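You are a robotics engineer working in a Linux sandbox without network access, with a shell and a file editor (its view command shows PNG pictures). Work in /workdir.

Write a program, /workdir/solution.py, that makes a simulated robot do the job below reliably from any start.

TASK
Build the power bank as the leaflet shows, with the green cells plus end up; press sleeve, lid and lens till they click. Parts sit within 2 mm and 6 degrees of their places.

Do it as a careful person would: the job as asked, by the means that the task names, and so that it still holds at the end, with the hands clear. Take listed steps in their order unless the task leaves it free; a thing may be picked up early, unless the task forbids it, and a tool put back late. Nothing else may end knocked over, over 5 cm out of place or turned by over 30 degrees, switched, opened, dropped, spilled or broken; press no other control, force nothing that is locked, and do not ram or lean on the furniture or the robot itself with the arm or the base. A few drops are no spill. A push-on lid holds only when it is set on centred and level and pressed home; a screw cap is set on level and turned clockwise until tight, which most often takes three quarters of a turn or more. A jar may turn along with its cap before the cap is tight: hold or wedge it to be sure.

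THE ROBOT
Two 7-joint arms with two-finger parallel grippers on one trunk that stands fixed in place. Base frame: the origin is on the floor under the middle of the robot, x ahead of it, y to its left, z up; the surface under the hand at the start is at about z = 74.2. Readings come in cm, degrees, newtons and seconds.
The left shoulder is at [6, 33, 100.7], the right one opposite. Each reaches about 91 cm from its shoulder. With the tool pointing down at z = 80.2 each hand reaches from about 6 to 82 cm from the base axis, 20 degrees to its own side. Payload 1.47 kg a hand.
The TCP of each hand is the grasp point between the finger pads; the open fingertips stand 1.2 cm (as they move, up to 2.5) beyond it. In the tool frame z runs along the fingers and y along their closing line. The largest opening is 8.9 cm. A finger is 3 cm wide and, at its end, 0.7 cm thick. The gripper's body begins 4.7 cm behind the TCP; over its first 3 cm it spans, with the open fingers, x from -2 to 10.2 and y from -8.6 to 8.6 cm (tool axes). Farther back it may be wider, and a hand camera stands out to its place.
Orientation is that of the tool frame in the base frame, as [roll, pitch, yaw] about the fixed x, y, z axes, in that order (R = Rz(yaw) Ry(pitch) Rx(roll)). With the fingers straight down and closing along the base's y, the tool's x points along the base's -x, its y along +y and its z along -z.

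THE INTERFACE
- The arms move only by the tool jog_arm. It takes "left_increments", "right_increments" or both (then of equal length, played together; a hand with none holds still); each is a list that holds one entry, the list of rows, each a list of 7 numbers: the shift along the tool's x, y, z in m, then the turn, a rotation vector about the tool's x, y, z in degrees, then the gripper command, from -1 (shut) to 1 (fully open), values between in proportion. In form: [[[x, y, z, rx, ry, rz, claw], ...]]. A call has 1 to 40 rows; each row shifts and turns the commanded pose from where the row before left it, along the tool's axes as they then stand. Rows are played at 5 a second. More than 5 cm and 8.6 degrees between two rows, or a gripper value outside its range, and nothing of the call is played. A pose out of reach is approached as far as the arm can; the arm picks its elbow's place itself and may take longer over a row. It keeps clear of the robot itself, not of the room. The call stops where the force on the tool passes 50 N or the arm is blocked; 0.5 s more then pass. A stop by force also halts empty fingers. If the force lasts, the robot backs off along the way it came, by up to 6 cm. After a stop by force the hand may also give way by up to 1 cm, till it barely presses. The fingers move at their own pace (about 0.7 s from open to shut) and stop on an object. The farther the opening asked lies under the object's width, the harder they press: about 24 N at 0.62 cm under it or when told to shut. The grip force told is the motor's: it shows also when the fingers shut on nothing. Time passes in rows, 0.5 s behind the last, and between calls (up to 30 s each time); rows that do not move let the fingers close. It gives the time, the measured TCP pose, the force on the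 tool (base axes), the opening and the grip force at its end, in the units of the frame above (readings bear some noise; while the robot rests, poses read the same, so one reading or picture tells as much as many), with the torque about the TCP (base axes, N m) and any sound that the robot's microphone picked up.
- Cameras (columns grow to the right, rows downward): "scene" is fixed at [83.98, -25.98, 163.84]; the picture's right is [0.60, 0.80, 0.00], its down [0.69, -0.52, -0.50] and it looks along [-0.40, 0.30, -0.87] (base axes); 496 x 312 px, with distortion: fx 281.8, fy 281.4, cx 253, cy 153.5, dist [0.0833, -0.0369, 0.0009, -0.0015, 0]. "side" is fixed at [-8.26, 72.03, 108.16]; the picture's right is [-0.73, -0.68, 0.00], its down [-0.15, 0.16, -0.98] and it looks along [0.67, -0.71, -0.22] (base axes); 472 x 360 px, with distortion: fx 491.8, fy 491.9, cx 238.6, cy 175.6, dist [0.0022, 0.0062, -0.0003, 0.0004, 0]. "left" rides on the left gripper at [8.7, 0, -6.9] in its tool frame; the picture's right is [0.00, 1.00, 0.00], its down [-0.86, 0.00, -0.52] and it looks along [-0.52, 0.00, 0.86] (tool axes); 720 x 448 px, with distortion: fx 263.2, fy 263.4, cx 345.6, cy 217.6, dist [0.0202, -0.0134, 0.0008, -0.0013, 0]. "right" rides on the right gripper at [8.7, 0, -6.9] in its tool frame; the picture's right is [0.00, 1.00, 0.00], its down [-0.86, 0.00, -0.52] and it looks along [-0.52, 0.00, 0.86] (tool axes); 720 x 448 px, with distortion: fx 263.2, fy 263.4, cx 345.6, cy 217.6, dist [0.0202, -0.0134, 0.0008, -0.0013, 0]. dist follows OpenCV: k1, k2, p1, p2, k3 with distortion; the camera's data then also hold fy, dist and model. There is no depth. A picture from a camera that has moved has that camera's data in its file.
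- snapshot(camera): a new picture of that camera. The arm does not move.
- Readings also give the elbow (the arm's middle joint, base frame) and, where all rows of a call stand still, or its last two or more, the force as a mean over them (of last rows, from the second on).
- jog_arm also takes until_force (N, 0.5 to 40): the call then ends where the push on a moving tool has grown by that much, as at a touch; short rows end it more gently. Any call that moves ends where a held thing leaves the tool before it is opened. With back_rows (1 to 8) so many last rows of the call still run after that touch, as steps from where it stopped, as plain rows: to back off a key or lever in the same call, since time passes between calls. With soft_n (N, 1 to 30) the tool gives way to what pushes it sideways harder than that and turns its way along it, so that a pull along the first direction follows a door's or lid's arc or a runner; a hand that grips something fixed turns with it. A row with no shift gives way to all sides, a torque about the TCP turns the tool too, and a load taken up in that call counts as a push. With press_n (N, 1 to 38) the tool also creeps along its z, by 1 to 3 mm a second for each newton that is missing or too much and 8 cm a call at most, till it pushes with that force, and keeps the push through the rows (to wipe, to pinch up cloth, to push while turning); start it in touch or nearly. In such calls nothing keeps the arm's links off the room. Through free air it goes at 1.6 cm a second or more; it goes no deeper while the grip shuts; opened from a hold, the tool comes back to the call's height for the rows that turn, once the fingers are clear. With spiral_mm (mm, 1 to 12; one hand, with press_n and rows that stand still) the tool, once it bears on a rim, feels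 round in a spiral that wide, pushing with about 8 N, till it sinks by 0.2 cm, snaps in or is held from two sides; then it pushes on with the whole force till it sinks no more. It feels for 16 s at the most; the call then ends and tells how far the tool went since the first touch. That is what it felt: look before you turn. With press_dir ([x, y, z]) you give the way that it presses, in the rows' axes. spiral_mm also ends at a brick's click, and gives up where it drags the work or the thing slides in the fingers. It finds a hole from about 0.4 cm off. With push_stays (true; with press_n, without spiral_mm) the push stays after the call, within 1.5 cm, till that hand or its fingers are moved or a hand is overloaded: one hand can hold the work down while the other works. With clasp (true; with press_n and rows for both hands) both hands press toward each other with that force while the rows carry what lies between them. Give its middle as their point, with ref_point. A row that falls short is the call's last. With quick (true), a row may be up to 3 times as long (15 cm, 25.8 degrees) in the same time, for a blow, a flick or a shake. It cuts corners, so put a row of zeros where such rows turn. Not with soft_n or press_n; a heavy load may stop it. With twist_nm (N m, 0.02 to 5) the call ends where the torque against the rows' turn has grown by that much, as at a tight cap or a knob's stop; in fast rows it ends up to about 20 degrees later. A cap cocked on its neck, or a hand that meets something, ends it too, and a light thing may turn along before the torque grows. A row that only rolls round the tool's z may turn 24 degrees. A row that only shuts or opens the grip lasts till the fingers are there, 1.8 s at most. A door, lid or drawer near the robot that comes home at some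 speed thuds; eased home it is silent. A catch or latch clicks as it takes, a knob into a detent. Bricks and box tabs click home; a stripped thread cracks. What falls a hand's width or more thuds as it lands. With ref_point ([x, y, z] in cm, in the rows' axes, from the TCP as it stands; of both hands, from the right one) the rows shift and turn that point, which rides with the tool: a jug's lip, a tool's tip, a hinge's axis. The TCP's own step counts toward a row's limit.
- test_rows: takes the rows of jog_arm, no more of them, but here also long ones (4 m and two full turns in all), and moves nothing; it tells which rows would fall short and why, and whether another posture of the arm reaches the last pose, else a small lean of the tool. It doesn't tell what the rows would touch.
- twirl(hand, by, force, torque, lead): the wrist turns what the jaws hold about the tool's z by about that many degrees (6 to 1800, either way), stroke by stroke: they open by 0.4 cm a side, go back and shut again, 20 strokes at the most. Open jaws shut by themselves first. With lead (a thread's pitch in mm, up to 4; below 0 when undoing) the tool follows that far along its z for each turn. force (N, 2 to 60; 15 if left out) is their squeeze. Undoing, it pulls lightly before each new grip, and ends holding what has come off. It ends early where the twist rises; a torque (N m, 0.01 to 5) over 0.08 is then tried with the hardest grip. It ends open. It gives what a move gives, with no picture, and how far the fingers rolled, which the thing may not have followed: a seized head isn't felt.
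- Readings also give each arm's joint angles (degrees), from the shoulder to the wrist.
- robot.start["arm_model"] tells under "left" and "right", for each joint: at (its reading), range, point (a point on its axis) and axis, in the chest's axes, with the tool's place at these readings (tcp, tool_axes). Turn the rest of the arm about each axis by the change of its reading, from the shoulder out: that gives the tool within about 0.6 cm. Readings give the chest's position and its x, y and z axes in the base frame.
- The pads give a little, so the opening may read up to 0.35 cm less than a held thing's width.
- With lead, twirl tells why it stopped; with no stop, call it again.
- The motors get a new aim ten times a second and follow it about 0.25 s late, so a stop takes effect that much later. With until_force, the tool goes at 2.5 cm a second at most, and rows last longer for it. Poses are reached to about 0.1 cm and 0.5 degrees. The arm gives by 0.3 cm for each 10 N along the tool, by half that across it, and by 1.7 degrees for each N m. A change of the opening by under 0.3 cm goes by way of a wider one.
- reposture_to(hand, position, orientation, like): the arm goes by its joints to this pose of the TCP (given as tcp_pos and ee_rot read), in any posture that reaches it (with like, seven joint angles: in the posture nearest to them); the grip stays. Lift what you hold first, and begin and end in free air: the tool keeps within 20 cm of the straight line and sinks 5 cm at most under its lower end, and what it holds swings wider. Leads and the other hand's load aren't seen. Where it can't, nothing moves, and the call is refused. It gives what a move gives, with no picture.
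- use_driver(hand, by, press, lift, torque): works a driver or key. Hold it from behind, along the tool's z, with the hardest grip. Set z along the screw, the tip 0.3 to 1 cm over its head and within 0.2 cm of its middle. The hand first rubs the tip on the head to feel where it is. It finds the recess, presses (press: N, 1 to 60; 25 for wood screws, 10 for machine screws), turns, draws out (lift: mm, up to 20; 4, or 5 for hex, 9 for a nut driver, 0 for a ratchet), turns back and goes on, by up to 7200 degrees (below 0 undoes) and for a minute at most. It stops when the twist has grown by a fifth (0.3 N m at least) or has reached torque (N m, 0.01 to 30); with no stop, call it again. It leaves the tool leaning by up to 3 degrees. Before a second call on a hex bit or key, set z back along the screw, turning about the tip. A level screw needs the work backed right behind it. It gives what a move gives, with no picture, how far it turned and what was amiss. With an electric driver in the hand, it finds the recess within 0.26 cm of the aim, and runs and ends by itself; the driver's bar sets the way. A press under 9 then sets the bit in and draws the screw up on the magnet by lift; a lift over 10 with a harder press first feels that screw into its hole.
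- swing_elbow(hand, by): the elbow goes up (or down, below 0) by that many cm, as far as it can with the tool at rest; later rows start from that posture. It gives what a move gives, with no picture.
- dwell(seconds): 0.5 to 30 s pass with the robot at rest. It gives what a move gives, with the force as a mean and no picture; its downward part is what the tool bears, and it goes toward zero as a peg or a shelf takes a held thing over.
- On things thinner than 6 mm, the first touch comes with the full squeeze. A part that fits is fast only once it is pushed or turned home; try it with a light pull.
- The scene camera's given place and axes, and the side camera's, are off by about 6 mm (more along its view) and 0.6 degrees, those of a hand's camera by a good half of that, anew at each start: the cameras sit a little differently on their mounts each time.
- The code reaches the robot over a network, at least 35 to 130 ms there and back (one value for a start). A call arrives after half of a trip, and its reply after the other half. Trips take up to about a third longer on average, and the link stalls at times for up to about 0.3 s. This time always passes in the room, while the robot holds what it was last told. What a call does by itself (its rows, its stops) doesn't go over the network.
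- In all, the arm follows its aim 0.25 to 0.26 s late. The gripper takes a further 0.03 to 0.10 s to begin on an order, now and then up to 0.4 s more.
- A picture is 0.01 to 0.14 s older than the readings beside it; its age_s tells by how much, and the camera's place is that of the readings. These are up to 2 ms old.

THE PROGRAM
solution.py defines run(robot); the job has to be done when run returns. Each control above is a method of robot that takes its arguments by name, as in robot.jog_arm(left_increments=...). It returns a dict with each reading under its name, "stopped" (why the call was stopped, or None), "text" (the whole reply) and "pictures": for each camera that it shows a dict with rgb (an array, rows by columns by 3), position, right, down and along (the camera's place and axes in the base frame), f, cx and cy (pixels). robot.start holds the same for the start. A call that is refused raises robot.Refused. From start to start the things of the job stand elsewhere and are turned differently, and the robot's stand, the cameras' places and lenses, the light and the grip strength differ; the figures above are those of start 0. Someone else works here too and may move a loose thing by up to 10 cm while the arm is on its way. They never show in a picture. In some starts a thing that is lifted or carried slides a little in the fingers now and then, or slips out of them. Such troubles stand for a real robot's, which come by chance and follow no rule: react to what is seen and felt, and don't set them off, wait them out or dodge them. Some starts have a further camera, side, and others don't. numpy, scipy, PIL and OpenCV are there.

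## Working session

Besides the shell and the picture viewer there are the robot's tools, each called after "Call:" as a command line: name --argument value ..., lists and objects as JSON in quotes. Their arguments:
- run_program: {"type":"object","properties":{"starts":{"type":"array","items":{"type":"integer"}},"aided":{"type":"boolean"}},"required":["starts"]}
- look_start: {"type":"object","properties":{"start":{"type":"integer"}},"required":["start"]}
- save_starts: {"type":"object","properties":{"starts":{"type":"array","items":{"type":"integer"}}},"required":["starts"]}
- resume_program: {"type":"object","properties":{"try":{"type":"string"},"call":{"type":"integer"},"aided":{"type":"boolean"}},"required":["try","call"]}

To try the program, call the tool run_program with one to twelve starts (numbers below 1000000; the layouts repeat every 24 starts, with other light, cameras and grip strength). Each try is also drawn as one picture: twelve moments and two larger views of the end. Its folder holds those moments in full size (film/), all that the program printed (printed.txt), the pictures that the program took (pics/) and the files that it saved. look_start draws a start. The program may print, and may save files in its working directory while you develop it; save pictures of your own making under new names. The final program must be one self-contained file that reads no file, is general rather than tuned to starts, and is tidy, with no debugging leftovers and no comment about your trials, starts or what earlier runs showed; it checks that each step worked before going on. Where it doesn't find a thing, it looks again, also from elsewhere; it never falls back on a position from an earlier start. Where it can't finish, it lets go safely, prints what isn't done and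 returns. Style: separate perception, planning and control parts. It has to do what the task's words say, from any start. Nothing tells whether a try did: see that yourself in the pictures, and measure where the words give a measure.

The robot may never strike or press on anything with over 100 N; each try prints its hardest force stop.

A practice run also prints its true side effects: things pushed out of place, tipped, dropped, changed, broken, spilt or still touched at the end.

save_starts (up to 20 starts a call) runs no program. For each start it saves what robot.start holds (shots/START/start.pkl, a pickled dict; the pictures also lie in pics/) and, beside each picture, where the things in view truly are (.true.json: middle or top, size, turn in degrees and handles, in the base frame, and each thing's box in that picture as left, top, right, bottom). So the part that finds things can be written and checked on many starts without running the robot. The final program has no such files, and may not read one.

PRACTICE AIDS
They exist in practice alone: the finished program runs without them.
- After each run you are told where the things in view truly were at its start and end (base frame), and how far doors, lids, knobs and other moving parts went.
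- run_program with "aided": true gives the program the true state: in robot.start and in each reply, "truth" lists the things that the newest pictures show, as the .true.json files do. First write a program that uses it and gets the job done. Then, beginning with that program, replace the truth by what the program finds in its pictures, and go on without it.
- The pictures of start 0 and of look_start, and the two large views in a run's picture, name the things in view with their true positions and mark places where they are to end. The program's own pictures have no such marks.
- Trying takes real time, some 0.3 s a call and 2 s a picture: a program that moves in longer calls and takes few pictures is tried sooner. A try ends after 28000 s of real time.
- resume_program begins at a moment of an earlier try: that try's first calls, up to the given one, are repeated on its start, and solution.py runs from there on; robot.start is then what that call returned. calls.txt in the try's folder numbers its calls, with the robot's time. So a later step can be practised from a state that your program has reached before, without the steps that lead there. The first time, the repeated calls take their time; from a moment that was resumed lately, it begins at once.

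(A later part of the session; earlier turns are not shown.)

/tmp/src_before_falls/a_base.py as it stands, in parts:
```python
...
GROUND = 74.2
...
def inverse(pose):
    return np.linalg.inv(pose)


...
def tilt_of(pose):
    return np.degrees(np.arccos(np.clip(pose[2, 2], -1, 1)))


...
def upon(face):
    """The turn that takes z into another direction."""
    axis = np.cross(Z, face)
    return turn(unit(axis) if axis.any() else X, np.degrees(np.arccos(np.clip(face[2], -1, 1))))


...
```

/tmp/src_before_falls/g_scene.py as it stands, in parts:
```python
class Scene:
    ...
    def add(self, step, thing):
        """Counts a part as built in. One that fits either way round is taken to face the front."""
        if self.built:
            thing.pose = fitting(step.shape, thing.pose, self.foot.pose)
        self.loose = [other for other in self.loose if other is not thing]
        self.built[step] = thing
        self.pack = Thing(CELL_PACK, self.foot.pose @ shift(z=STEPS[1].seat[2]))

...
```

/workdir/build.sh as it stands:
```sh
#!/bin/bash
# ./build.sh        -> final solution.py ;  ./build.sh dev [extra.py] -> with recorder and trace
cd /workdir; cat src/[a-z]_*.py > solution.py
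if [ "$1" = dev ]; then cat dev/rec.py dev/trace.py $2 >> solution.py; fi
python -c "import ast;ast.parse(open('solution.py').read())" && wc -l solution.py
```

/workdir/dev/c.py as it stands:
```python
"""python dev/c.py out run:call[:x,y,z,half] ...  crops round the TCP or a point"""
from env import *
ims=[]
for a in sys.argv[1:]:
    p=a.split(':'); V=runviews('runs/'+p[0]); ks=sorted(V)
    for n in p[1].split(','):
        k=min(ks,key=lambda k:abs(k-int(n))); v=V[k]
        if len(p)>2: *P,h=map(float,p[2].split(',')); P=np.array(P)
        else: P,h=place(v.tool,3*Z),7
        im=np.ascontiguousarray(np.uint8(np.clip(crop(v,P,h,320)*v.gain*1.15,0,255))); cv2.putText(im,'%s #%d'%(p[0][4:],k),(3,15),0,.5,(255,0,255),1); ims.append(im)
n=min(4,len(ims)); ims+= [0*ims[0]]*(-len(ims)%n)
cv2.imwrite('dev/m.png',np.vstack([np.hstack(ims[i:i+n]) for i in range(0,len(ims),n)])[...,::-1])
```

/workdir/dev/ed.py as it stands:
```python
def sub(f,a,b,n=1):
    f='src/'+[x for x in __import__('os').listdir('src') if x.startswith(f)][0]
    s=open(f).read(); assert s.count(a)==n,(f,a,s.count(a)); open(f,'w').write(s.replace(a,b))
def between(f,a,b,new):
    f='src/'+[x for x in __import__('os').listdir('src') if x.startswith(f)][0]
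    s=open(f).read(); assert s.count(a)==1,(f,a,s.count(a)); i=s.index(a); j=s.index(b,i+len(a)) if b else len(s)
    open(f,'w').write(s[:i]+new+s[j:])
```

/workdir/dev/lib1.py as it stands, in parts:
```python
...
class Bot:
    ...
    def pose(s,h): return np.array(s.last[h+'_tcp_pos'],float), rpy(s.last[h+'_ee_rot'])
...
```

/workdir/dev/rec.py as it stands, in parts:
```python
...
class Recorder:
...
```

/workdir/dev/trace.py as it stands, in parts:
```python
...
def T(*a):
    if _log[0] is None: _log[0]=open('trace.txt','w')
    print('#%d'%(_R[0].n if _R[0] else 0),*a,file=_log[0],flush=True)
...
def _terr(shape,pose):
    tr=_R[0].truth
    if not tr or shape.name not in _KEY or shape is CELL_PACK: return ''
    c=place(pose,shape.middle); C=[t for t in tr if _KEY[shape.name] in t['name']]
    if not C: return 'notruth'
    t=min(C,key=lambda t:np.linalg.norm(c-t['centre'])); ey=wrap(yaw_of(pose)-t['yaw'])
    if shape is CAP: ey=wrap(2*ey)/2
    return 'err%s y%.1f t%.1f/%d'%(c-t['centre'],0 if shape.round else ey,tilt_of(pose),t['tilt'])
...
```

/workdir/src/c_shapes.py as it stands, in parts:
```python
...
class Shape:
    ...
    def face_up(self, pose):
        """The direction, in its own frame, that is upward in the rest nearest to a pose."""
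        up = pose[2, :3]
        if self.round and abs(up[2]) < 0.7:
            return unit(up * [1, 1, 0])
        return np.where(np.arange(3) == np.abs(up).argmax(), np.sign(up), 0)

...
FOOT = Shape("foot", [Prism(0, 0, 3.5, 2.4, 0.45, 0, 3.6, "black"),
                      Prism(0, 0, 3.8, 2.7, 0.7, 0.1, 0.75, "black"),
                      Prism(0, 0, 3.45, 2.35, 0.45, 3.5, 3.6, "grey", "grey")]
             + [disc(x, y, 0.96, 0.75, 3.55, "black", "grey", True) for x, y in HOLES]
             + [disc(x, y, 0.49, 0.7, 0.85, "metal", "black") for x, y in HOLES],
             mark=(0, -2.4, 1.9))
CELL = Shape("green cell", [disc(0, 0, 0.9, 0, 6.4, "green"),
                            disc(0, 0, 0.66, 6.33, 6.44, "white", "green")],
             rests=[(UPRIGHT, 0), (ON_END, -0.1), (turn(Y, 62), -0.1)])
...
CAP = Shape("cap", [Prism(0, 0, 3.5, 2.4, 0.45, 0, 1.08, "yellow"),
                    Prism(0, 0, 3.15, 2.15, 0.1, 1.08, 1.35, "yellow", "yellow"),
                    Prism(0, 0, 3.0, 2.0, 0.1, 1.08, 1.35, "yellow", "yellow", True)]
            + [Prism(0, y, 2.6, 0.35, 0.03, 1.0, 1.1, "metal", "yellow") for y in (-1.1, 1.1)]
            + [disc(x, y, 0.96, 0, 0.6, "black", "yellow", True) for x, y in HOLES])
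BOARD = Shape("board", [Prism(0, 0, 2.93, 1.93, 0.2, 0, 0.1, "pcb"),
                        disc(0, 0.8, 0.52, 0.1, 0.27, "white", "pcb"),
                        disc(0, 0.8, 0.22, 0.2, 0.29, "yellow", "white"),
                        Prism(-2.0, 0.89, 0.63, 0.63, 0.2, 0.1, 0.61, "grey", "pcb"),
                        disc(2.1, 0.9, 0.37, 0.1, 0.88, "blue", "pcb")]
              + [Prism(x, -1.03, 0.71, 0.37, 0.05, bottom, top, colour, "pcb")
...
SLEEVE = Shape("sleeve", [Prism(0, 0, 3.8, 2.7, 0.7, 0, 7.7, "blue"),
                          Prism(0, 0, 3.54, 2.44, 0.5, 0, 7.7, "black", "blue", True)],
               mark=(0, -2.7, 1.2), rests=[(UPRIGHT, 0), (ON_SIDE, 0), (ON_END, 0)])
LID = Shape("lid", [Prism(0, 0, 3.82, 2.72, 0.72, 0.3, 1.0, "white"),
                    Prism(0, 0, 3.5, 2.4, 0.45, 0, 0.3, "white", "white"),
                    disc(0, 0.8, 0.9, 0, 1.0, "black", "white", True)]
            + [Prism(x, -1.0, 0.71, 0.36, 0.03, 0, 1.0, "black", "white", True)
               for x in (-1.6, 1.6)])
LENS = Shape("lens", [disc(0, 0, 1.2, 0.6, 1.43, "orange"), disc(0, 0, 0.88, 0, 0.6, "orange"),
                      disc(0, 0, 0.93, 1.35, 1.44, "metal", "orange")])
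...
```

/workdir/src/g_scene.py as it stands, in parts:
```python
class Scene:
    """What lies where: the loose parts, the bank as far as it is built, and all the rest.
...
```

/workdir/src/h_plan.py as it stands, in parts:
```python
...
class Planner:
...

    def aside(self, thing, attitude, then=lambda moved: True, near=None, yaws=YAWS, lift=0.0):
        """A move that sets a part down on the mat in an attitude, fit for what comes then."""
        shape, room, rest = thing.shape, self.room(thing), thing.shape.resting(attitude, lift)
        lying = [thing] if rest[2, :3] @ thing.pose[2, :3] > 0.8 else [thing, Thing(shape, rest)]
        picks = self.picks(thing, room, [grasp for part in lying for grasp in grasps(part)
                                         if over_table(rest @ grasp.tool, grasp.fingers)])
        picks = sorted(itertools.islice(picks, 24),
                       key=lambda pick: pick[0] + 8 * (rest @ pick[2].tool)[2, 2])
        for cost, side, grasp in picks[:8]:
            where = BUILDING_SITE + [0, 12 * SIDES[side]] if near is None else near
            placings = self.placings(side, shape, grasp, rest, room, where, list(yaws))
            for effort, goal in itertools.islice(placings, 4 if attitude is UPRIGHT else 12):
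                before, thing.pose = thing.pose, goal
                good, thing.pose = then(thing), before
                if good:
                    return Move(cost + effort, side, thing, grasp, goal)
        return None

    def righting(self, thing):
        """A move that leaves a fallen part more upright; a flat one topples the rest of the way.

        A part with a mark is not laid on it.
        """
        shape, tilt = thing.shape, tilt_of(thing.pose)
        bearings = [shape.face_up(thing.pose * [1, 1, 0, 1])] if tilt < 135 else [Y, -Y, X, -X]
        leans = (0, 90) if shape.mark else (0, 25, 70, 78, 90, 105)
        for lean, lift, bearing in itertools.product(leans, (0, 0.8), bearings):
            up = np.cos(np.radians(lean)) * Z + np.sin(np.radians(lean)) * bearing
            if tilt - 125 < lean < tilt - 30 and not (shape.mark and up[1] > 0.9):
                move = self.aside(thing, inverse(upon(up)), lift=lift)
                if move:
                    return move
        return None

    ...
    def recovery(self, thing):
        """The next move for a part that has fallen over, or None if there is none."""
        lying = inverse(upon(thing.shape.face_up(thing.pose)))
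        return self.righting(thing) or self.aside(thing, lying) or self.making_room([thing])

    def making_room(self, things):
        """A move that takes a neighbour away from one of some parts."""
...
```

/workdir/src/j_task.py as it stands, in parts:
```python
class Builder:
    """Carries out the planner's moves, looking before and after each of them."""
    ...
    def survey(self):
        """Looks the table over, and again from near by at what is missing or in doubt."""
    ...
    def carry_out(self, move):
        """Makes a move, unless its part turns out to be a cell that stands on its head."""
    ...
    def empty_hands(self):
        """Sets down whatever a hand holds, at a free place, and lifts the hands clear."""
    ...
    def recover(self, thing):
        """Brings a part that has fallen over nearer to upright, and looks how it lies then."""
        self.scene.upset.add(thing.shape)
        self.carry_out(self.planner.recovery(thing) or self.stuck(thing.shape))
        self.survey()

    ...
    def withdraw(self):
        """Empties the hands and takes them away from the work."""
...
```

```bash
cd /workdir && python - <<'EOF'
import sys; sys.path.insert(0,'dev')
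from ed import *
sub('h','''                move = self.aside(thing, inverse(upon(up)), lift=lift)
                if move:
                    return move
''','''                then = self.righting if lean >= 90 else bool
                if move := self.aside(thing, inverse(upon(up)), then, lift=lift):
                    return move
''')
sub('h','''        return self.righting(thing) or self.aside(thing, lying) or self.making_room([thing])
''','''        return self.righting(thing) or self.aside(thing, lying, self.righting) or \\
            self.making_room([thing])
''')
sub('h','then=lambda moved: True','then=bool')
EOF
python dev/t_right.py 0 | grep -E "foot|lens|sleeve" > /tmp/r0.txt & python dev/t_plan.py x 2 22 4 > /tmp/r5.txt; wait; cat /tmp/r0.txt /tmp/r5.txt
cat > dev/x_tumble.py <<'EOF'

def run(robot):
    _R[0] = robot = Recorder(robot)
    b = Builder(robot)
    b.survey()
    import os
    which = [LID, CAP, LENS, BOARD] if 'WHICH' not in globals() else WHICH
    for shape in which:
        t = [t for t in b.scene.loose if t.shape is shape][0]
        try:
            for k in range(2):
                tilt = tilt_of(t.pose)
                if tilt > 100: break
                bearings = [shape.face_up(t.pose * [1, 1, 0, 1])] if tilt > 45 else [Y, -Y, X, -X]
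                leans = (180, 155) if tilt > 45 else (90,) if shape in (LENS, SLEEVE, FOOT) else (110, 102, 90)
                for lean, lift, bearing in itertools.product(leans, (0, .8), bearings):
                    up = np.cos(np.radians(lean)) * Z + np.sin(np.radians(lean)) * bearing
                    m = b.planner.aside(t, inverse(upon(up)), lift=lift, near=np.array([56., 14 * np.sign(t.pose[1, 3])]))
                    if m: break
                else: T('NO OVERTURN', shape.name); break
                b.carry_out(m)
                if shape is LENS and lean == 90:
                    b.scene.upset.add(shape); b.survey(); t = [t for t in b.scene.loose if t.shape is shape][0]
                    if tilt_of(t.pose) < 135: t.pose = t.pose; break
        except Trouble as e:
            print(e); b.empty_hands()
        b.scene.upset.add(shape)
    T('TUMBLED')
    b.withdraw()
    b.survey()
    for t in list(b.scene.loose):
        if t.shape is not CELL and tilt_of(t.pose) > 35:
            for k in range(4):
                t2 = [x for x in b.scene.loose if x.shape is t.shape]
                if not t2 or tilt_of(t2[0].pose) < 35: break
                try: b.recover(t2[0])
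                except Trouble as e:
                    print(e); b.empty_hands(); b.survey()
    b.withdraw()
_read = Scene.read
def _read2(s, v):
    _read(s, v)
    for t in s.loose:
        if t.shape is not CELL and (t.shape in s.upset or tilt_of(t.pose) > 3 or t.pose[2, 3] > GROUND + .3): T('  ODD', t.shape.name, 'q%.2f' % t.quality, t.middle, _terr(t.shape, t.pose))
Scene.read = _read2
EOF
./build.sh dev dev/x_tumble.py
```

```text
0 lens 180 f3 4s l(40,20 y103 t55)~(52,4 y-180 t35) L90 z0.0 c6.7 w2.4; l(48,4 y0 t35)~(50,2 y-90 t55) L0 z0.0 c6.7 w2.4
0 lens 112 f3 1s r(49,-17 y72 t57)~(50,-12 y90 t30) L25 z0.0 c5.0 w2.4
0 lens 90 f2 0s r(52,-19 y123 t35)~(50,-13 y-90 t55) L0 z0.0 c10.7 w2.4
0 sleeve 90 f8 1s r(55,-10 y152 t65)~(40,-6 y90 t25) L0 z0.0 c5.3 w7.6
0 sleeve 90 f4 1s l(52,4 y-92 t65)~(40,-2 y0 t25) L0 z0.0 c3.7 w5.4
0 sleeve 180 f4 2s r(68,-3 y93 t25)~(41,-8 y-60 t65) L90 z0.0 c3.7 w5.4; r(38,-3 y120 t65)~(39,-5 y0 t25) L0 z0.0 c2.8 w5.4
0 foot 180 f5 2s l(55,2 y-167 t25)~(41,2 y-150 t65) L90 z0.0 c6.8 w7.6; l(43,3 y30 t55)~(42,4 y-90 t35) L0 z0.0 c5.7 w7.0
0 foot 90 f12 0s l(68,26 y95 t35)~(43,3 y0 t55) L0 z0.0 c7.0 w7.5
0 foot 90 f10 1s l(65,25 y-105 t65)~(41,3 y0 t25) L0 z0.0 c2.8 w4.8
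2 8s/2 v2 foot r(44,-1 y95 t0)~(44,-3 y-90 t0) c0.0 o6.1;  cell l(75,16 y12 t12)~(40,13 y-97 t12) c2.7 o3.1;  cell l(40,10 y83 t35)~(40,14 y83 t55) c3.6 o3.1
22 14s/4 v2 foot r(69,-3 y114 t0)~(44,-6 y-90 t0) c0.0 o6.1;  cell l(70,36 y98 t45)~(44,22 y-62 t45) c4.8 o3.1;  cell l(54,35 y-58 t39)~(47,21 y30 t45) c5.2 o3.1
4 6s/1 v0 foot l(66,15 y53 t0)~(39,9 y-90 t0) c0.0 o6.1;  cell l(45,40 y-86 t12)~(53,10 y48 t45) c5.9 o3.1
2511 solution.py
```

Call:
run_program --starts '[1,12]' --aided true

```text
start 1: the program ran to its end; ended at 2230 s after 1192 calls; force stops 0; side effects: none; picture: runs/030_start1/film.png
truly, at the start (base frame, cm): power bank foot middle [57.7, -8.2, 76.0], turned -61.0 degrees; green cell middle [40.0, 19.7, 77.4], turned -91.0 degrees; green cell middle [46.4, 9.8, 77.4], turned 91.0 degrees; green cell middle [48.4, -20.2, 77.4], turned -118.0 degrees; green cell middle [73.7, 21.5, 77.4], turned -7.0 degrees; green cell middle [66.7, 11.5, 77.4], turned -27.0 degrees; green cell middle [47.5, -1.0, 77.4], turned 54.0 degrees; yellow contact cap middle [64.8, -36.1, 74.9], turned -2.0 degrees; green charger board middle [66.6, -11.8, 74.8], turned 95.0 degrees; blue sleeve middle [60.9, -21.9, 78.0], turned 173.0 degrees; white top lid middle [67.0, 3.3, 74.7], turned -84.0 degrees; orange torch lens middle [39.8, -25.8, 74.9], turned 49.0 degrees; rusty cell middle [54.1, 13.1, 77.9], turned -90.0 degrees; parts stand middle [48.5, -30.0, 74.8], turned -90.0 degrees; rusty cell middle [58.9, 17.9, 77.9], turned -90.0 degrees; cell rack middle [56.5, 15.5, 75.3], turned -90.0 degrees
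truly, at the end (base frame, cm): power bank foot middle [57.7, -8.2, 76.0], turned -61.0 degrees; green cell middle [40.0, 19.7, 77.4], turned -91.0 degrees; green cell middle [46.4, 9.8, 77.4], turned 91.0 degrees; green cell middle [48.4, -20.2, 77.4], turned -118.0 degrees; green cell middle [73.7, 21.5, 77.4], turned -7.0 degrees; green cell middle [66.7, 11.5, 77.4], turned -27.0 degrees; green cell middle [47.5, -1.0, 77.4], turned 54.0 degrees; yellow contact cap middle [69.9, -12.0, 74.9], turned 30.0 degrees; green charger board middle [45.3, 2.5, 74.7], turned -121.0 degrees; blue sleeve middle [60.9, -21.9, 78.0], turned 173.0 degrees; white top lid middle [44.0, -10.8, 74.7], turned 151.0 degrees; orange torch lens middle [51.9, -14.7, 74.9], turned 91.0 degrees; parts stand middle [48.5, -30.0, 74.8], turned -90.0 degrees; cross screwdriver middle [54.5, 35.0, 75.5], turned 0.0 degrees; blue face plate middle [54.5, 47.0, 74.6], turned 0.0 degrees; rusty cell middle [58.9, 17.9, 77.9], turned -90.0 degrees
the lid does not show in the fingers as it should
the board has left the fingers
the board does not show where it should be

start 12: the program ran to its end; ended at 1305 s after 708 calls; force stops 0; side effects: none; picture: runs/030_start12/film.png
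truly, at the start (base frame, cm): power bank foot middle [54.0, -4.3, 76.0], turned -4.0 degrees; green cell middle [40.1, 31.7, 77.4], turned -135.0 degrees; green cell middle [35.7, 12.0, 77.4], turned 153.0 degrees; green cell middle [42.9, 16.9, 77.4], turned -58.0 degrees; green cell middle [66.1, 29.7, 77.4], turned -82.0 degrees; green cell middle [64.0, 19.1, 77.4], turned -144.0 degrees; green cell middle [60.1, 12.9, 77.4], turned -135.0 degrees; yellow contact cap middle [38.7, -1.3, 74.9], turned 173.0 degrees; green charger board middle [43.2, -29.3, 75.2], turned 4.0 degrees; blue sleeve middle [67.2, -1.1, 78.0], turned 82.0 degrees; white top lid middle [42.9, -14.8, 74.7], turned 172.0 degrees; orange torch lens middle [60.3, 3.5, 74.9], turned 61.0 degrees; rusty cell middle [49.1, 18.1, 77.9], turned -90.0 degrees; rusty cell middle [53.9, 22.9, 77.9], turned -90.0 degrees; parts stand middle [46.0, -25.1, 74.8], turned -108.0 degrees; cell rack middle [51.5, 20.5, 75.3], turned -90.0 degrees
truly, at the end (base frame, cm): power bank foot middle [54.0, -4.3, 76.0], turned -4.0 degrees; green cell middle [40.1, 31.7, 77.4], turned -135.0 degrees; green cell middle [35.7, 12.0, 77.4], turned 153.0 degrees; green cell middle [42.9, 16.9, 77.4], turned -58.0 degrees; green cell middle [66.1, 29.7, 77.4], turned -82.0 degrees; green cell middle [64.0, 19.1, 77.4], turned -144.0 degrees; green cell middle [60.1, 12.9, 77.4], turned -135.0 degrees; yellow contact cap middle [58.7, -19.4, 74.9], turned -90.0 degrees; green charger board middle [42.3, -1.2, 74.8], turned 119.0 degrees; blue sleeve middle [67.2, -1.1, 78.0], turned 82.0 degrees; white top lid middle [42.6, -14.8, 74.7], turned 176.0 degrees; orange torch lens middle [48.7, 4.7, 74.9], turned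 97.0 degrees; cross screwdriver middle [49.5, 40.0, 75.5], turned 0.0 degrees; parts stand middle [46.0, -25.0, 74.8], turned -108.0 degrees; blue face plate middle [49.5, 52.0, 74.6], turned 0.0 degrees; rusty cell middle [53.9, 22.9, 77.9], turned -90.0 degrees
the lid has left the fingers
the board does not show where it should be
```

```bash
cd /workdir && for r in runs/030_start1 runs/030_start12; do echo == $r; grep -vE "align|sink .* went|follow" $r/trace.txt | sed -E 's/cell[0-9.]+ ?//g' | cut -c1-150; done
```

```text
== runs/030_start1
#62 READ 20 missing [] built 0 doubt [] oard0.82 foot0.91 eeve0.90 cap0.89 lid0.91 lens0.89 
#62 MOVE lid right (67.4,-0.1,76.8 y-84 t55) ~ (44.0,-7.8,81.3 y-90 t55) c6.4 o6.8 cpu31 wall72
#70   remeasure q0.90 d [ 0.08 -0.01  0.  ] err[ 0.08  0.07 -0.01] y0.6 t0.0/0
#73   remeasure q0.88 d [0.03 0.01 0.  ] err[ 0.1   0.08 -0.01] y0.2 t0.0/0
#78   shut 5.41
#80   inhand0 q0.91 d [0.07 0.14 0.02] [-0.07 -0.21 -0.01] err[0.1  0.05 0.03] y0.2 t0.2/0
#85   inhand q0.34 d [0.01 0.06 0.12] [-0.07  0.16  0.  ] err[ 0.04 -0.1  -0.07] y1.2 t109.8/110
#85 TROUBLE the lid does not show in the fingers as it should
#86 TROUBLE reposture_to was refused (it found no way there; nothing moved)
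#92 MOVE cap right (62.3,-35.9,76.9 y178 t55) ~ (53.0,-13.5,79.7 y-90 t47) c9.0 o6.1 cpu34 wall113
#102   remeasure q0.96 d [-0.02 -0.03  0.  ] err[ 0.02  0.03 -0.06] y0.0 t0.3/0
#105   remeasure q0.96 d [-0.01 -0.02  0.  ] err[ 0.01  0.01 -0.06] y0.0 t0.3/0
#110   shut 4.82
#112   inhand0 q0.99 d [ 0.03 -0.05  0.01] [0.02 0.03 0.02] err[ 0.03  0.05 -0.04] y-0.1 t0.4/0
#117   inhand q0.99 d [-0.01  0.07 -0.03] [ 0.03 -0.09 -0.03] err[ 0.12 -0.02 -0.01] y-0.1 t102.2/102
#121 MOVE lens right (40.1,-24.0,77.0 y82 t55) ~ (57.2,-33.0,77.2 y30 t35) c15.0 o3.1 cpu36 wall145
#131   remeasure q0.93 d [-0.03  0.04 -0.  ] err[0.08 0.06 0.03] y0.0 t0.1/0
#134   remeasure q0.95 d [0.01 0.   0.  ] err[0.09 0.06 0.03] y0.0 t0.1/0
#137   shut 2.34
#139   inhand0 q0.93 d [-0.   -0.02 -0.  ] [0.   0.03 0.  ] err[-0.    0.06 -0.08] y0.0 t0.1/1
#144   inhand q0.93 d [ 0.   -0.    0.06] [0.   0.03 0.  ] err[0.03 0.02 0.03] y0.0 t89.9/90
#210 READ 20 missing [] built 0 doubt ['cap', 'lens'] oard0.82 foot0.92 eeve0.89 cap0.95 lid0.91 lens0.88
#210   ODD cap q0.95 [ 51.26 -13.07  74.82] err[ 0.06  0.03 -0.08] y0.2 t179.8/180
#210   ODD lid q0.91 [ 44.05 -10.75  74.72] err[0.05 0.05 0.02] y-0.3 t0.1/0
#210   ODD lens q0.88 [ 59.14 -32.01  75.39] err[ 0.14  0.09 -0.01] y0.0 t90.0/90
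#235 READ 28 missing [] built 0 doubt ['cap', 'lens'] oard0.79 foot0.90 eeve0.92 cap0.95 lid0.93 lens0.92
#235   ODD cap q0.95 [ 51.25 -13.06  74.8 ] err[ 0.05  0.04 -0.1 ] y0.2 t179.7/180
#235   ODD lid q0.93 [ 44.07 -10.75  74.68] err[ 0.07  0.05 -0.02] y-0.3 t0.2/0
#235   ODD lens q0.92 [ 59.12 -32.01  75.37] err[ 0.12  0.09 -0.03] y0.0 t90.1/90
#235 MOVE board left (67.4,-9.0,76.9 y95 t55) ~ (68.0,-10.3,79.9 y-90 t47) c8.8 o1.6 cpu129 wall414
#243   remeasure q0.56 d [-0.05 -0.05  0.  ] err[-0.05  0.   -0.  ] y-1.4 t0.0/0
#247   remeasure q0.64 d [-0.05 -0.02  0.  ] err[-0.09 -0.01 -0.  ] y-0.6 t0.0/0
#252   shut 0.72
#254   inhand0 q0.88 d [ 0.05 -0.01  0.01] [0.02 0.01 0.03] err[-0.    0.06  0.03] y-0.8 t0.2/0
#256 TROUBLE reposture_to was refused (it found no way there; nothing moved)
#260   inhand q0.78 d [-0.01 -0.02  0.08] [ 0.02 -0.06  0.06] err[-0.01 -0.09  0.02] y1.3 t102.0/102
#264 TUMBLED
#328 READ 20 missing [] built 0 doubt ['board', 'cap', 'lens'] foot0.91 eeve0.89 oard0.75 cap0.95 lid0.92 lens0.88
#328   ODD board q0.75 [ 69.36 -10.91  74.63] err[-0.04  0.09 -0.07] y179.2 t179.9/168
#328   ODD cap q0.95 [ 51.26 -13.06  74.84] err[ 0.06  0.04 -0.06] y0.2 t179.9/180
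#328   ODD lid q0.92 [ 44.05 -10.77  74.71] err[0.05 0.03 0.01] y-0.3 t0.1/0
#328   ODD lens q0.88 [ 59.13 -31.99  75.39] err[ 0.13  0.11 -0.01] y0.0 t90.0/90
#365 READ 32 missing [] built 0 doubt ['board', 'cap', 'lens'] foot0.88 eeve0.95 oard0.68 cap0.94 lid0.93 lens0.93
#365   ODD board q0.68 [ 69.58 -10.94  74.54] err[ 0.18  0.06 -0.16] y-0.5 t167.9/168
#365   ODD cap q0.94 [ 51.27 -13.06  74.81] err[ 0.07  0.04 -0.09] y0.2 t179.8/180
#365   ODD lid q0.93 [ 44.09 -10.76  74.67] err[ 0.09  0.04 -0.03] y-0.3 t0.1/0
#365   ODD lens q0.93 [ 59.14 -32.    75.37] err[ 0.14  0.1  -0.03] y0.0 t90.0/90
#365 MOVE board right (68.6,-10.8,76.9 y176 t43) ~ (68.9,-10.2,77.6 y-60 t35) c7.8 o7.2 cpu222 wall739
#374   remeasure q0.62 d [ 0.07 -0.01 -0.11] err[ 0.25  0.05 -0.27] y-0.5 t168.1/168
#378   remeasure q0.60 d [-0.02 -0.01  0.03] err[ 0.23  0.04 -0.24] y-0.7 t168.1/168
#382   shut 5.79
#384   inhand0 q0.38 d [ 0.06 -0.01  0.01] [0.   1.76 0.  ] err[ 0.1  -0.02 -0.22] y0.3 t169.9/171
#388   inhand q0.98 d [-0.01  0.01 -0.1 ] [ 0.04 -0.09 -0.04] err[ 0.13 -0.19 -0.02] y0.9 t90.0/91
#454 READ 20 missing [] built 0 doubt ['board', 'cap', 'lens'] foot0.91 eeve0.90 oard0.60 cap0.95 lid0.91 lens0.89
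#454   ODD board q0.60 [ 70.1  -13.72  74.74] err[ 0.   -0.22  0.04] y1.1 t168.3/168
#454   ODD cap q0.95 [ 51.26 -13.07  74.82] err[ 0.06  0.03 -0.08] y0.3 t179.8/180
#454   ODD lid q0.91 [ 44.05 -10.77  74.71] err[0.05 0.03 0.01] y-0.3 t0.1/0
#454   ODD lens q0.89 [ 59.13 -32.    75.38] err[ 0.13  0.1  -0.02] y0.0 t90.0/90
#491 READ 32 missing [] built 0 doubt ['board', 'cap', 'lens'] foot0.91 eeve0.94 oard0.68 cap0.97 lid0.93 lens0.92
#491   ODD board q0.68 [ 70.19 -13.42  74.64] err[ 0.09  0.08 -0.06] y-0.2 t168.2/168
#491   ODD cap q0.97 [ 51.26 -13.07  74.81] err[ 0.06  0.03 -0.09] y0.3 t179.7/180
#491   ODD lid q0.93 [ 44.09 -10.75  74.68] err[ 0.09  0.05 -0.02] y-0.3 t0.1/0
#491   ODD lens q0.92 [ 59.13 -32.01  75.39] err[ 0.13  0.09 -0.01] y0.0 t90.1/90
#491 MOVE board right (71.0,-14.8,77.3 y119 t13) ~ (68.9,-10.1,79.0 y120 t65) c6.3 o7.2 cpu347 wall1001
#495   remeasure q0.61 d [-0.03 -0.07  0.05] err[ 0.06  0.01 -0.  ] y-0.5 t167.5/168
#499   remeasure q0.54 d [-0.09  0.11  0.17] err[-0.03  0.12  0.17] y-0.2 t160.4/168
#503   shut 5.75
#505   inhand0 q0.48 d [-0.05 -0.03 -0.  ] [ 0.02 -0.06 -0.  ] err[-0.02  0.19  0.17] y-0.2 t160.4/169
#506 TROUBLE the board has left the fingers
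#570 READ 20 missing [] built 0 doubt ['board', 'cap', 'lens'] foot0.91 eeve0.89 oard0.61 cap0.95 lid0.91 lens0.87
#570   ODD board q0.61 [ 69.57 -13.66  74.74] err[-0.03 -0.16  0.04] y0.4 t169.0/168
#570   ODD cap q0.95 [ 51.26 -13.06  74.83] err[ 0.06  0.04 -0.07] y0.2 t179.8/180
#570   ODD lid q0.91 [ 44.06 -10.77  74.7 ] err[ 0.06  0.03 -0.  ] y-0.3 t0.1/0
#570   ODD lens q0.87 [ 59.12 -31.98  75.39] err[ 0.12  0.12 -0.01] y0.0 t90.1/90
#607 READ 32 missing [] built 0 doubt ['board', 'cap', 'lens'] foot0.90 eeve0.93 oard0.74 cap0.96 lid0.94 lens0.89
#607   ODD board q0.74 [ 69.72 -13.42  74.63] err[ 0.12  0.08 -0.07] y-0.4 t168.2/168
#607   ODD cap q0.96 [ 51.27 -13.05  74.82] err[ 0.07  0.05 -0.08] y0.2 t179.7/180
#607   ODD lid q0.94 [ 44.09 -10.75  74.68] err[ 0.09  0.05 -0.02] y-0.3 t0.0/0
#607   ODD lens q0.89 [ 59.16 -32.01  75.37] err[ 0.16  0.09 -0.03] y0.0 t90.1/90
#607 MOVE board right (69.9,-13.9,77.0 y111 t13) ~ (42.1,5.1,77.9 y150 t65) c26.3 o6.5 cpu473 wall1242
#611   remeasure q0.62 d [ 0.   -0.07  0.09] err[0.12 0.02 0.02] y0.1 t168.0/168
#614   remeasure q0.62 d [-0.03 -0.02  0.  ] err[ 0.09 -0.    0.02] y0.4 t167.9/168
#619   shut 5.81
#621   inhand0 q0.64 d [ 0.04 -0.01 -0.  ] [ 0.02 -0.04 -0.02] err[-0.04 -0.05  0.02] y0.3 t167.9/168
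#626   inhand q0.87 d [ 0.   -0.01 -0.06] [ 0.05  0.26 -0.05] err[-0.03 -0.01  0.11] y-0.1 t90.1/90
#692 READ 20 missing [] built 0 doubt ['board', 'cap', 'lens'] foot0.91 eeve0.89 oard0.57 cap0.95 lid0.91 lens0.88
#692   ODD board q0.57 [45.17  2.27 74.62] err[-0.13 -0.23 -0.08] y-179.7 t179.9/168
#692   ODD cap q0.95 [ 51.25 -13.07  74.82] err[ 0.05  0.03 -0.08] y0.2 t179.8/180
#692   ODD lid q0.91 [ 44.04 -10.77  74.72] err[0.04 0.03 0.02] y-0.3 t0.1/0
#692   ODD lens q0.88 [ 59.13 -32.01  75.38] err[ 0.13  0.09 -0.02] y0.0 t90.1/90
#730 READ 32 missing [] built 0 doubt ['board', 'cap', 'lens'] foot0.91 eeve0.91 oard0.52 cap0.95 lid0.91 lens0.90
#730   ODD board q0.52 [45.24  2.49 74.57] err[-0.06 -0.01 -0.13] y1.4 t167.6/168
#730   ODD cap q0.95 [ 51.26 -13.06  74.82] err[ 0.06  0.04 -0.08] y0.3 t179.7/180
#730   ODD lid q0.91 [ 44.08 -10.76  74.7 ] err[0.08 0.04 0.  ] y-0.3 t0.2/0
#730   ODD lens q0.90 [ 59.13 -32.01  75.39] err[ 0.13  0.09 -0.01] y0.0 t90.1/90
#730 MOVE board left (46.2,2.0,76.9 y150 t2) ~ (45.2,24.4,77.9 y120 t63) c8.6 o7.2 cpu590 wall1496
#734   remeasure q0.47 d [ 0.   -0.02  0.06] err[-0.06 -0.04 -0.06] y0.6 t168.3/168
#738   remeasure q0.42 d [ 0.04 -0.    0.04] err[-0.02 -0.04 -0.02] y-0.3 t167.9/168
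#738 TROUBLE the board does not show where it should be
#802 READ 20 missing [] built 0 doubt ['board', 'cap', 'lens'] foot0.91 eeve0.89 oard0.56 cap0.95 lid0.91 lens0.89
#802   ODD board q0.56 [45.17  2.28 74.4 ] err[-0.13 -0.22 -0.3 ] y2.0 t165.7/168
#802   ODD cap q0.95 [ 51.26 -13.08  74.82] err[ 0.06  0.02 -0.08] y0.3 t179.9/180
#802   ODD lid q0.91 [ 44.05 -10.76  74.71] err[0.05 0.04 0.01] y-0.3 t0.2/0
#802   ODD lens q0.89 [ 59.12 -32.01  75.39] err[ 0.12  0.09 -0.01] y0.0 t90.0/90
#840 READ 32 missing ['board'] built 0 doubt ['cap', 'lens'] foot0.94 eeve0.95 cap0.94 lid0.91 lens0.92
#840   ODD cap q0.94 [ 51.27 -13.07  74.81] err[ 0.07  0.03 -0.09] y0.2 t180.0/180
#840   ODD lid q0.91 [ 44.07 -10.76  74.69] err[ 0.07  0.04 -0.01] y-0.3 t0.1/0
#840   ODD lens q0.92 [ 59.13 -32.01  75.37] err[ 0.13  0.09 -0.03] y0.0 t90.0/90
#840 MOVE cap right (50.0,-12.8,76.7 y166 t55) ~ (69.0,-10.3,77.8 y-60 t35) c7.2 o8.4 cpu704 wall1738
#850   remeasure q0.96 d [-0.02 -0.03  0.  ] err[ 0.05  0.   -0.09] y0.3 t180.0/180
#854   remeasure q0.94 d [-0.   -0.01  0.  ] err[ 0.04 -0.01 -0.09] y0.3 t180.0/180
#858   shut 6.97
#860   inhand0 q0.88 d [ 0.06 -0.02  0.02] [ 0.06  0.16 -0.05] err[ 0.02  0.05 -0.05] y0.4 t179.8/180
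#863 TROUBLE reposture_to was refused (it found no way there; nothing moved)
#867   inhand q0.87 d [-0.03  0.07 -0.01] [-0.03 -0.15 -0.04] err[0.14 0.05 0.02] y-0.1 t90.0/90
#933 READ 20 missing [] built 0 doubt ['board', 'cap', 'lens'] foot0.92 eeve0.89 oard0.55 cap0.66 lid0.91 lens0.88
#933   ODD board q0.55 [45.22  2.29 74.62] err[-0.08 -0.21 -0.08] y179.8 t179.9/168
#933   ODD cap q0.66 [ 70.11 -11.98  76.63] err[0.11 0.12 0.03] y0.3 t90.2/90
#933   ODD lid q0.91 [ 44.04 -10.76  74.71] err[0.04 0.04 0.01] y-0.3 t0.1/0
#933   ODD lens q0.88 [ 59.13 -31.98  75.39] err[ 0.13  0.12 -0.01] y0.0 t90.0/90
#971 READ 32 missing [] built 0 doubt ['board', 'cap', 'lens'] foot0.90 eeve0.91 oard0.52 cap0.72 lid0.92 lens0.94
#971   ODD board q0.52 [45.2   2.46 74.56] err[-0.1  -0.04 -0.14] y1.7 t167.2/168
#971   ODD cap q0.72 [ 70.1  -12.    76.62] err[0.1  0.1  0.02] y0.1 t90.1/90
#971   ODD lid q0.92 [ 44.03 -10.79  74.69] err[ 0.03  0.01 -0.01] y-0.3 t0.1/0
#971   ODD lens q0.94 [ 59.13 -32.02  75.36] err[ 0.13  0.08 -0.04] y0.0 t90.0/90
#971 MOVE cap right (70.3,-12.4,77.9 y120 t12) ~ (69.5,-11.1,76.7 y120 t53) c21.7 o8.4 cpu789 wall2006
#976   remeasure q0.67 d [-0.03  0.01  0.  ] err[0.07 0.11 0.02] y0.3 t90.1/90
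#979   remeasure q0.71 d [-0.02  0.    0.  ] err[0.05 0.11 0.02] y0.3 t90.1/90
#984   shut 6.98
#986   inhand0 q0.91 d [ 0.02 -0.04  0.  ] [-0.08 -0.29  0.07] err[0.04 0.08 0.01] y0.1 t90.4/90
#990   inhand q0.95 d [ 0.   -0.05 -0.02] [-0.07  0.19  0.05] err[-0.01  0.02 -0.03] y0.1 t24.8/25
#1056 READ 20 missing [] built 0 doubt ['board', 'lens'] foot0.92 eeve0.89 oard0.54 cap0.95 lid0.92 lens0.88
#1056   ODD board q0.54 [45.2   2.22 74.35] err[-0.1  -0.28 -0.35] y0.6 t161.8/168
#1056   ODD cap q0.95 [ 70.02 -11.93  74.85] err[ 0.12  0.07 -0.05] y0.1 t0.2/0
#1056   ODD lid q0.92 [ 44.05 -10.76  74.71] err[0.05 0.04 0.01] y-0.4 t0.1/0
#1056   ODD lens q0.88 [ 59.12 -32.01  75.39] err[ 0.12  0.09 -0.01] y0.0 t90.0/90
#1082 READ 28 missing ['board'] built 0 doubt ['lens'] foot0.92 eeve0.91 cap0.95 lid0.93 lens0.93
#1082   ODD cap q0.95 [ 70.02 -11.94  74.84] err[ 0.12  0.06 -0.06] y0.1 t0.1/0
#1082   ODD lid q0.93 [ 44.03 -10.79  74.67] err[ 0.03  0.01 -0.03] y-0.4 t0.1/0
#1082   ODD lens q0.93 [ 59.13 -32.03  75.38] err[ 0.13  0.07 -0.02] y0.0 t90.1/90
#1082 MOVE lens right (57.6,-32.9,77.1 y-151 t55) ~ (50.6,-13.9,77.5 y-39 t35) c7.4 o3.7 cpu878 wall2246
#1092   remeasure q0.88 d [ 0.02  0.02 -0.  ] err[ 0.14  0.1  -0.02] y0.0 t90.1/90
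#1096   remeasure q0.80 d [-0.01 -0.03  0.  ] err[ 0.13  0.07 -0.02] y0.0 t90.1/90
#1101   shut 2.34
#1103   inhand0 q0.78 d [-0.04  0.01 -0.  ] [-0.   -0.13 -0.  ] err[ 0.1   0.08 -0.13] y0.0 t89.9/90
#1108   inhand q0.74 d [ 0.    0.01 -0.1 ] [ 0.  0. -0.] err[ 0.08 -0.03 -0.03] y0.0 t0.2/1
#1114   remeasure q0.76 d [-0.6  0.7  0. ] err[-0.47  0.49  0.79] y0.0 t0.0/0
#1176 READ 20 missing [] built 0 doubt ['board'] foot0.92 eeve0.90 oard0.56 cap0.95 lid0.91 lens0.90
#1176   ODD board q0.56 [45.1   2.29 74.32] err[-0.2  -0.21 -0.38] y0.2 t164.7/168
#1176   ODD cap q0.95 [ 70.   -11.94  74.86] err[ 0.1   0.06 -0.04] y0.0 t0.2/0
#1176   ODD lid q0.91 [ 44.04 -10.76  74.71] err[0.04 0.04 0.01] y-0.3 t0.1/0
#1176   ODD lens q0.90 [ 51.93 -14.62  74.91] err[0.03 0.08 0.01] y0.0 t0.0/0
#1190 READ 24 missing [] built 0 doubt ['board'] foot0.93 eeve0.90 oard0.51 cap0.95 lid0.92 lens0.95
#1190   ODD board q0.51 [45.29  2.5  74.75] err[-0.01 -0.    0.05] y179.9 t169.6/168
#1190   ODD cap q0.95 [ 69.99 -11.95  74.88] err[ 0.09  0.05 -0.02] y0.0 t0.2/0
#1190   ODD lid q0.92 [ 44.04 -10.77  74.69] err[ 0.04  0.03 -0.01] y-0.2 t0.1/0
#1190   ODD lens q0.95 [ 51.91 -14.64  74.91] err[0.01 0.06 0.01] y0.0 t0.0/0
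== runs/030_start12
#62 READ 20 missing [] built 0 doubt ['lens'] oard0.77 foot0.90 eeve0.97 cap0.96 lid0.92 lens0.81 
#62   ODD lens q0.81 [60.24  3.52 75.06] err[-0.06  0.02  0.16] y0.0 t8.1/0
#74 READ 24 missing [] built 0 doubt [] oard0.77 foot0.86 eeve0.92 cap0.95 lid0.92 lens0.86 
#74 MOVE lid right (39.4,-14.3,76.8 y172 t55) ~ (55.9,-15.7,81.3 y-30 t55) c8.9 o6.8 cpu52 wall110
#84   remeasure q0.98 d [-0.03 -0.02  0.  ] err[ 0.   -0.06 -0.01] y-0.1 t0.0/0
#87   remeasure q0.99 d [-0.01  0.    0.  ] err[-0.01 -0.06 -0.01] y-0.1 t0.0/0
#92   shut 5.4
#94   inhand0 q0.96 d [0.06 0.03 0.01] [ 0.09 -0.07 -0.09] err[-0.08 -0.06  0.03] y-1.1 t0.1/0
#95 TROUBLE the lid has left the fingers
#97 MOVE cap right (36.2,-1.1,76.9 y174 t55) ~ (56.5,-15.1,79.7 y-30 t47) c6.5 o6.1 cpu54 wall137
#106   remeasure q0.95 d [-0.01 -0.06 -0.  ] err[ 0.01 -0.11  0.01] y0.4 t0.1/0
#109   remeasure q0.97 d [-0.01  0.01 -0.  ] err[-0.   -0.1   0.01] y0.3 t0.1/0
#111   shut 4.78
#113   inhand0 q0.99 d [-0.    0.08  0.  ] [ 0.02  0.05 -0.04] err[-0.11 -0.08  0.01] y0.4 t0.2/0
#115 TROUBLE reposture_to was refused (it found no way there; nothing moved)
#119   inhand q0.99 d [-0.02 -0.06 -0.03] [ 0.06 -0.22 -0.01] err[-0.01  0.01  0.1 ] y-0.3 t102.2/102
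#124 MOVE lens left (58.5,3.6,77.0 y178 t55) ~ (56.6,4.7,77.2 y0 t35) c8.7 o3.7 cpu56 wall177
#134   remeasure q0.86 d [-0.07  0.02 -0.  ] err[-0.08  0.04  0.04] y0.0 t0.1/0
#137   remeasure q0.87 d [ 0.   -0.01  0.  ] err[-0.08  0.03  0.04] y0.0 t0.1/0
#139   shut 2.4
#141   inhand0 q0.74 d [-0.   -0.02  0.  ] [0.   0.03 0.  ] err[-0.09 -0.02 -0.06] y0.0 t0.2/0
#143 TROUBLE reposture_to was refused (it found no way there; nothing moved)
#147   inhand q0.85 d [-0.   -0.   -0.04] [0.   0.02 0.  ] err[0.   0.   0.07] y0.0 t90.0/90
#215 READ 20 missing [] built 0 doubt ['board', 'cap', 'lens'] oard0.80 foot0.91 eeve0.97 cap0.94 lid0.92 lens0.87
#215   ODD board q0.80 [ 43.17 -29.43  75.1 ] err[-0.03 -0.13 -0.1 ] y0.4 t6.7/6
#215   ODD cap q0.94 [ 55.86 -14.73  74.88] err[-0.04 -0.03 -0.02] y0.2 t179.9/180
#215   ODD lid q0.92 [ 42.61 -14.9   74.71] err[ 0.01 -0.1   0.01] y0.4 t0.0/0
#215   ODD lens q0.87 [58.6   5.07 75.39] err[-0.   -0.03 -0.01] y0.0 t90.1/90
#253 READ 32 missing [] built 0 doubt ['board', 'cap', 'lens'] oard0.80 foot0.89 eeve0.93 cap0.95 lid0.96 lens0.90
#253   ODD board q0.80 [ 43.18 -29.4   75.14] err[-0.02 -0.1  -0.06] y0.1 t6.6/6
#253   ODD cap q0.95 [ 55.85 -14.73  74.83] err[-0.05 -0.03 -0.07] y0.1 t179.7/180
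#253   ODD lid q0.96 [ 42.61 -14.89  74.72] err[ 0.01 -0.09  0.02] y0.2 t0.1/0
#253   ODD lens q0.90 [58.57  5.09 75.39] err[-0.03 -0.01 -0.01] y0.0 t90.0/90
#253 MOVE board right (44.8,-30.6,77.5 y-172 t33) ~ (57.6,-24.9,78.8 y90 t55) c4.2 o1.6 cpu145 wall478
#263   remeasure q0.78 d [ 0.   -0.01 -0.  ] err[-0.02 -0.11 -0.07] y0.3 t6.2/6
#267   remeasure q0.77 d [ 0.   -0.    0.01] err[-0.02 -0.11 -0.06] y0.2 t5.8/6
#270   shut 0.73
#272   inhand0 q0.69 d [-0.1   0.06  0.  ] [-0.02  0.07  0.03] err[-0.11 -0.02  0.  ] y0.3 t6.0/7
#276   inhand q0.59 d [-0.    0.03  0.11] [-0.04  0.08  0.02] err[ 0.03  0.11 -0.12] y-5.8 t90.2/93
#280 MOVE board right (57.6,-25.0,77.9 y90 t55) ~ (57.4,-27.5,77.2 y60 t35) c3.8 o1.6 cpu147 wall545
#288   remeasure q0.51 d [0.52 0.71 0.  ] err[ 0.06 -2.28  2.41] y175.7 t90.0/168
#292   remeasure q0.26 d [0.03 0.25 0.  ] err[ 0.09 -2.04  2.41] y174.2 t90.0/168
#292 TROUBLE the board does not show where it should be
#293 TUMBLED
#357 READ 20 missing [] built 0 doubt ['board', 'cap', 'lens'] foot0.91 eeve0.96 oard0.74 cap0.94 lid0.91 lens0.87
#357   ODD board q0.74 [ 59.15 -24.78  74.62] err[ 0.05 -0.38 -0.08] y180.0 t179.9/168
#357   ODD cap q0.94 [ 55.86 -14.73  74.88] err[-0.04 -0.03 -0.02] y0.2 t179.9/180
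#357   ODD lid q0.91 [ 42.61 -14.9   74.72] err[ 0.01 -0.1   0.02] y0.3 t0.0/0
#357   ODD lens q0.87 [58.58  5.04 75.4 ] err[-0.02 -0.06  0.  ] y0.0 t90.0/90
#395 READ 32 missing [] built 0 doubt ['board', 'cap', 'lens'] foot0.88 eeve0.92 oard0.74 cap0.96 lid0.93 lens0.90
#395   ODD board q0.74 [ 59.14 -24.52  74.69] err[ 0.04 -0.12 -0.01] y-179.5 t169.3/168
#395   ODD cap q0.96 [ 55.86 -14.72  74.82] err[-0.04 -0.02 -0.08] y0.2 t179.7/180
#395   ODD lid q0.93 [ 42.6  -14.89  74.72] err[-0.   -0.09  0.02] y0.3 t0.0/0
#395   ODD lens q0.90 [58.58  5.09 75.37] err[-0.02 -0.01 -0.03] y0.0 t90.0/90
#395 MOVE board right (58.3,-24.4,77.0 y176 t54) ~ (42.7,-1.2,77.8 y-150 t37) c8.0 o7.2 cpu260 wall810
#405   remeasure q0.70 d [-0.01  0.01 -0.  ] err[ 0.04 -0.11 -0.01] y-179.6 t169.4/168
#409   remeasure q0.72 d [-0.01  0.   -0.02] err[ 0.03 -0.11 -0.02] y-179.6 t169.6/168
#412   shut 5.8
#414   inhand0 q0.84 d [-0.12  0.   -0.  ] [ 0.   -0.02 -0.01] err[-0.03  0.   -0.12] y179.2 t169.5/167
#418   inhand q1.01 d [-0.01  0.01  0.21] [-0.   -0.07 -0.02] err[-0.15 -0.08  0.05] y180.0 t78.0/77
#484 READ 20 missing [] built 0 doubt ['cap', 'lens'] foot0.90 eeve0.96 oard0.88 cap0.94 lid0.92 lens0.89
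#484   ODD board q0.88 [42.32 -1.29 74.83] err[ 0.02 -0.09  0.03] y0.2 t0.1/0
#484   ODD cap q0.94 [ 55.86 -14.73  74.88] err[-0.04 -0.03 -0.02] y0.2 t179.9/180
#484   ODD lid q0.92 [ 42.61 -14.89  74.72] err[ 0.01 -0.09  0.02] y0.4 t0.0/0
#484   ODD lens q0.89 [58.6   5.04 75.39] err[-0.   -0.06 -0.01] y0.0 t90.1/90
#510 READ 28 missing [] built 0 doubt ['cap', 'lens'] foot0.87 eeve0.90 oard0.85 cap0.96 lid0.94 lens0.91
#510   ODD board q0.85 [42.3  -1.27 74.84] err[-0.   -0.07  0.04] y0.1 t0.1/0
#510   ODD cap q0.96 [ 55.86 -14.73  74.85] err[-0.04 -0.03 -0.05] y0.2 t180.0/180
#510   ODD lid q0.94 [ 42.61 -14.9   74.72] err[ 0.01 -0.1   0.02] y0.3 t0.2/0
#510   ODD lens q0.91 [58.59  5.1  75.39] err[-0.01 -0.   -0.01] y0.0 t90.0/90
#510 MOVE cap right (54.5,-13.9,77.0 y150 t55) ~ (58.7,-18.8,79.7 y90 t47) c11.6 o5.5 cpu380 wall1054
#520   remeasure q0.95 d [-0.04  0.01  0.  ] err[-0.09 -0.02 -0.05] y0.3 t180.0/180
#523   remeasure q0.92 d [-0.02 -0.    0.  ] err[-0.1  -0.02 -0.05] y0.3 t180.0/180
#528   shut 4.81
#530   inhand0 q0.83 d [-0.05  0.07  0.01] [ 0.04  0.08 -0.05] err[-0.13 -0.02 -0.09] y0.2 t179.8/180
#535   inhand q0.83 d [0.01 0.03 0.01] [-0.01  0.11 -0.01] err[-0.04  0.11  0.02] y-0.6 t78.3/78
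#601 READ 20 missing [] built 0 doubt ['lens'] foot0.90 eeve0.96 oard0.87 cap0.95 lid0.92 lens0.86
#601   ODD board q0.87 [42.31 -1.3  74.84] err[ 0.01 -0.1   0.04] y0.2 t0.1/0
#601   ODD cap q0.95 [ 58.73 -19.49  74.91] err[ 0.03 -0.09  0.01] y0.3 t0.0/0
#601   ODD lid q0.92 [ 42.62 -14.91  74.71] err[ 0.02 -0.11  0.01] y0.3 t0.1/0
#601   ODD lens q0.86 [58.59  5.05 75.4 ] err[-0.01 -0.05  0.  ] y0.0 t90.0/90
#613 READ 24 missing [] built 0 doubt ['lens'] foot0.87 eeve0.92 oard0.87 cap0.95 lid0.92 lens0.87
#613   ODD board q0.87 [42.29 -1.27 74.84] err[-0.01 -0.07  0.04] y0.2 t0.3/0
#613   ODD cap q0.95 [ 58.73 -19.49  74.91] err[ 0.03 -0.09  0.01] y0.3 t0.0/0
#613   ODD lid q0.92 [ 42.62 -14.91  74.71] err[ 0.02 -0.11  0.01] y0.3 t0.1/0
#613   ODD lens q0.87 [58.59  5.11 75.4 ] err[-0.01  0.01 -0.  ] y0.0 t90.1/90
#613 MOVE lens left (56.5,5.0,77.2 y-1 t35) ~ (47.0,4.2,77.0 y-165 t55) c7.0 o3.7 cpu499 wall1292
#622   remeasure q0.87 d [-0.01  0.02  0.  ] err[-0.03  0.02 -0.  ] y0.0 t90.1/90
#626   remeasure q0.87 d [-0.    0.01 -0.  ] err[-0.03  0.03 -0.  ] y0.0 t90.1/90
#629   shut 2.35
#631   inhand0 q0.77 d [-0.06  0.02 -0.  ] [-0.    0.02 -0.  ] err[0.02 0.08 0.03] y0.0 t90.1/90
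#633 TROUBLE reposture_to was refused (it found no way there; nothing moved)
#637   inhand q0.96 d [-0.    0.   -0.07] [-0.    0.02 -0.  ] err[-0.04 -0.02  0.07] y0.0 t0.1/1
#643   remeasure q0.93 d [-0.02 -0.01 -0.  ] err[-0.03  0.01 -0.01] y0.0 t0.0/0
#706 READ 20 missing [] built 0 doubt [] foot0.91 eeve0.97 oard0.88 cap0.95 lid0.92 lens0.90
#706   ODD board q0.88 [42.31 -1.31 74.83] err[ 0.01 -0.11  0.03] y0.2 t0.0/0
#706   ODD cap q0.95 [ 58.73 -19.49  74.88] err[ 0.03 -0.09 -0.02] y0.3 t0.0/0
#706   ODD lid q0.92 [ 42.6  -14.91  74.71] err[ 0.   -0.11  0.01] y0.3 t0.0/0
#706   ODD lens q0.90 [48.7   4.69 74.93] err[-0.   -0.01  0.03] y0.0 t0.0/0
```

```bash
cd /workdir && python dev/c.py 030_start1:85 030_start1:734,738,505:45.2,2.4,74.7,5 030_start1:499:70.1,-13.5,74.7,5 030_start1:378:69.4,-11,74.7,5 030_start1:976,979:70,-12,76.6,5
```

```text
(no output)
```

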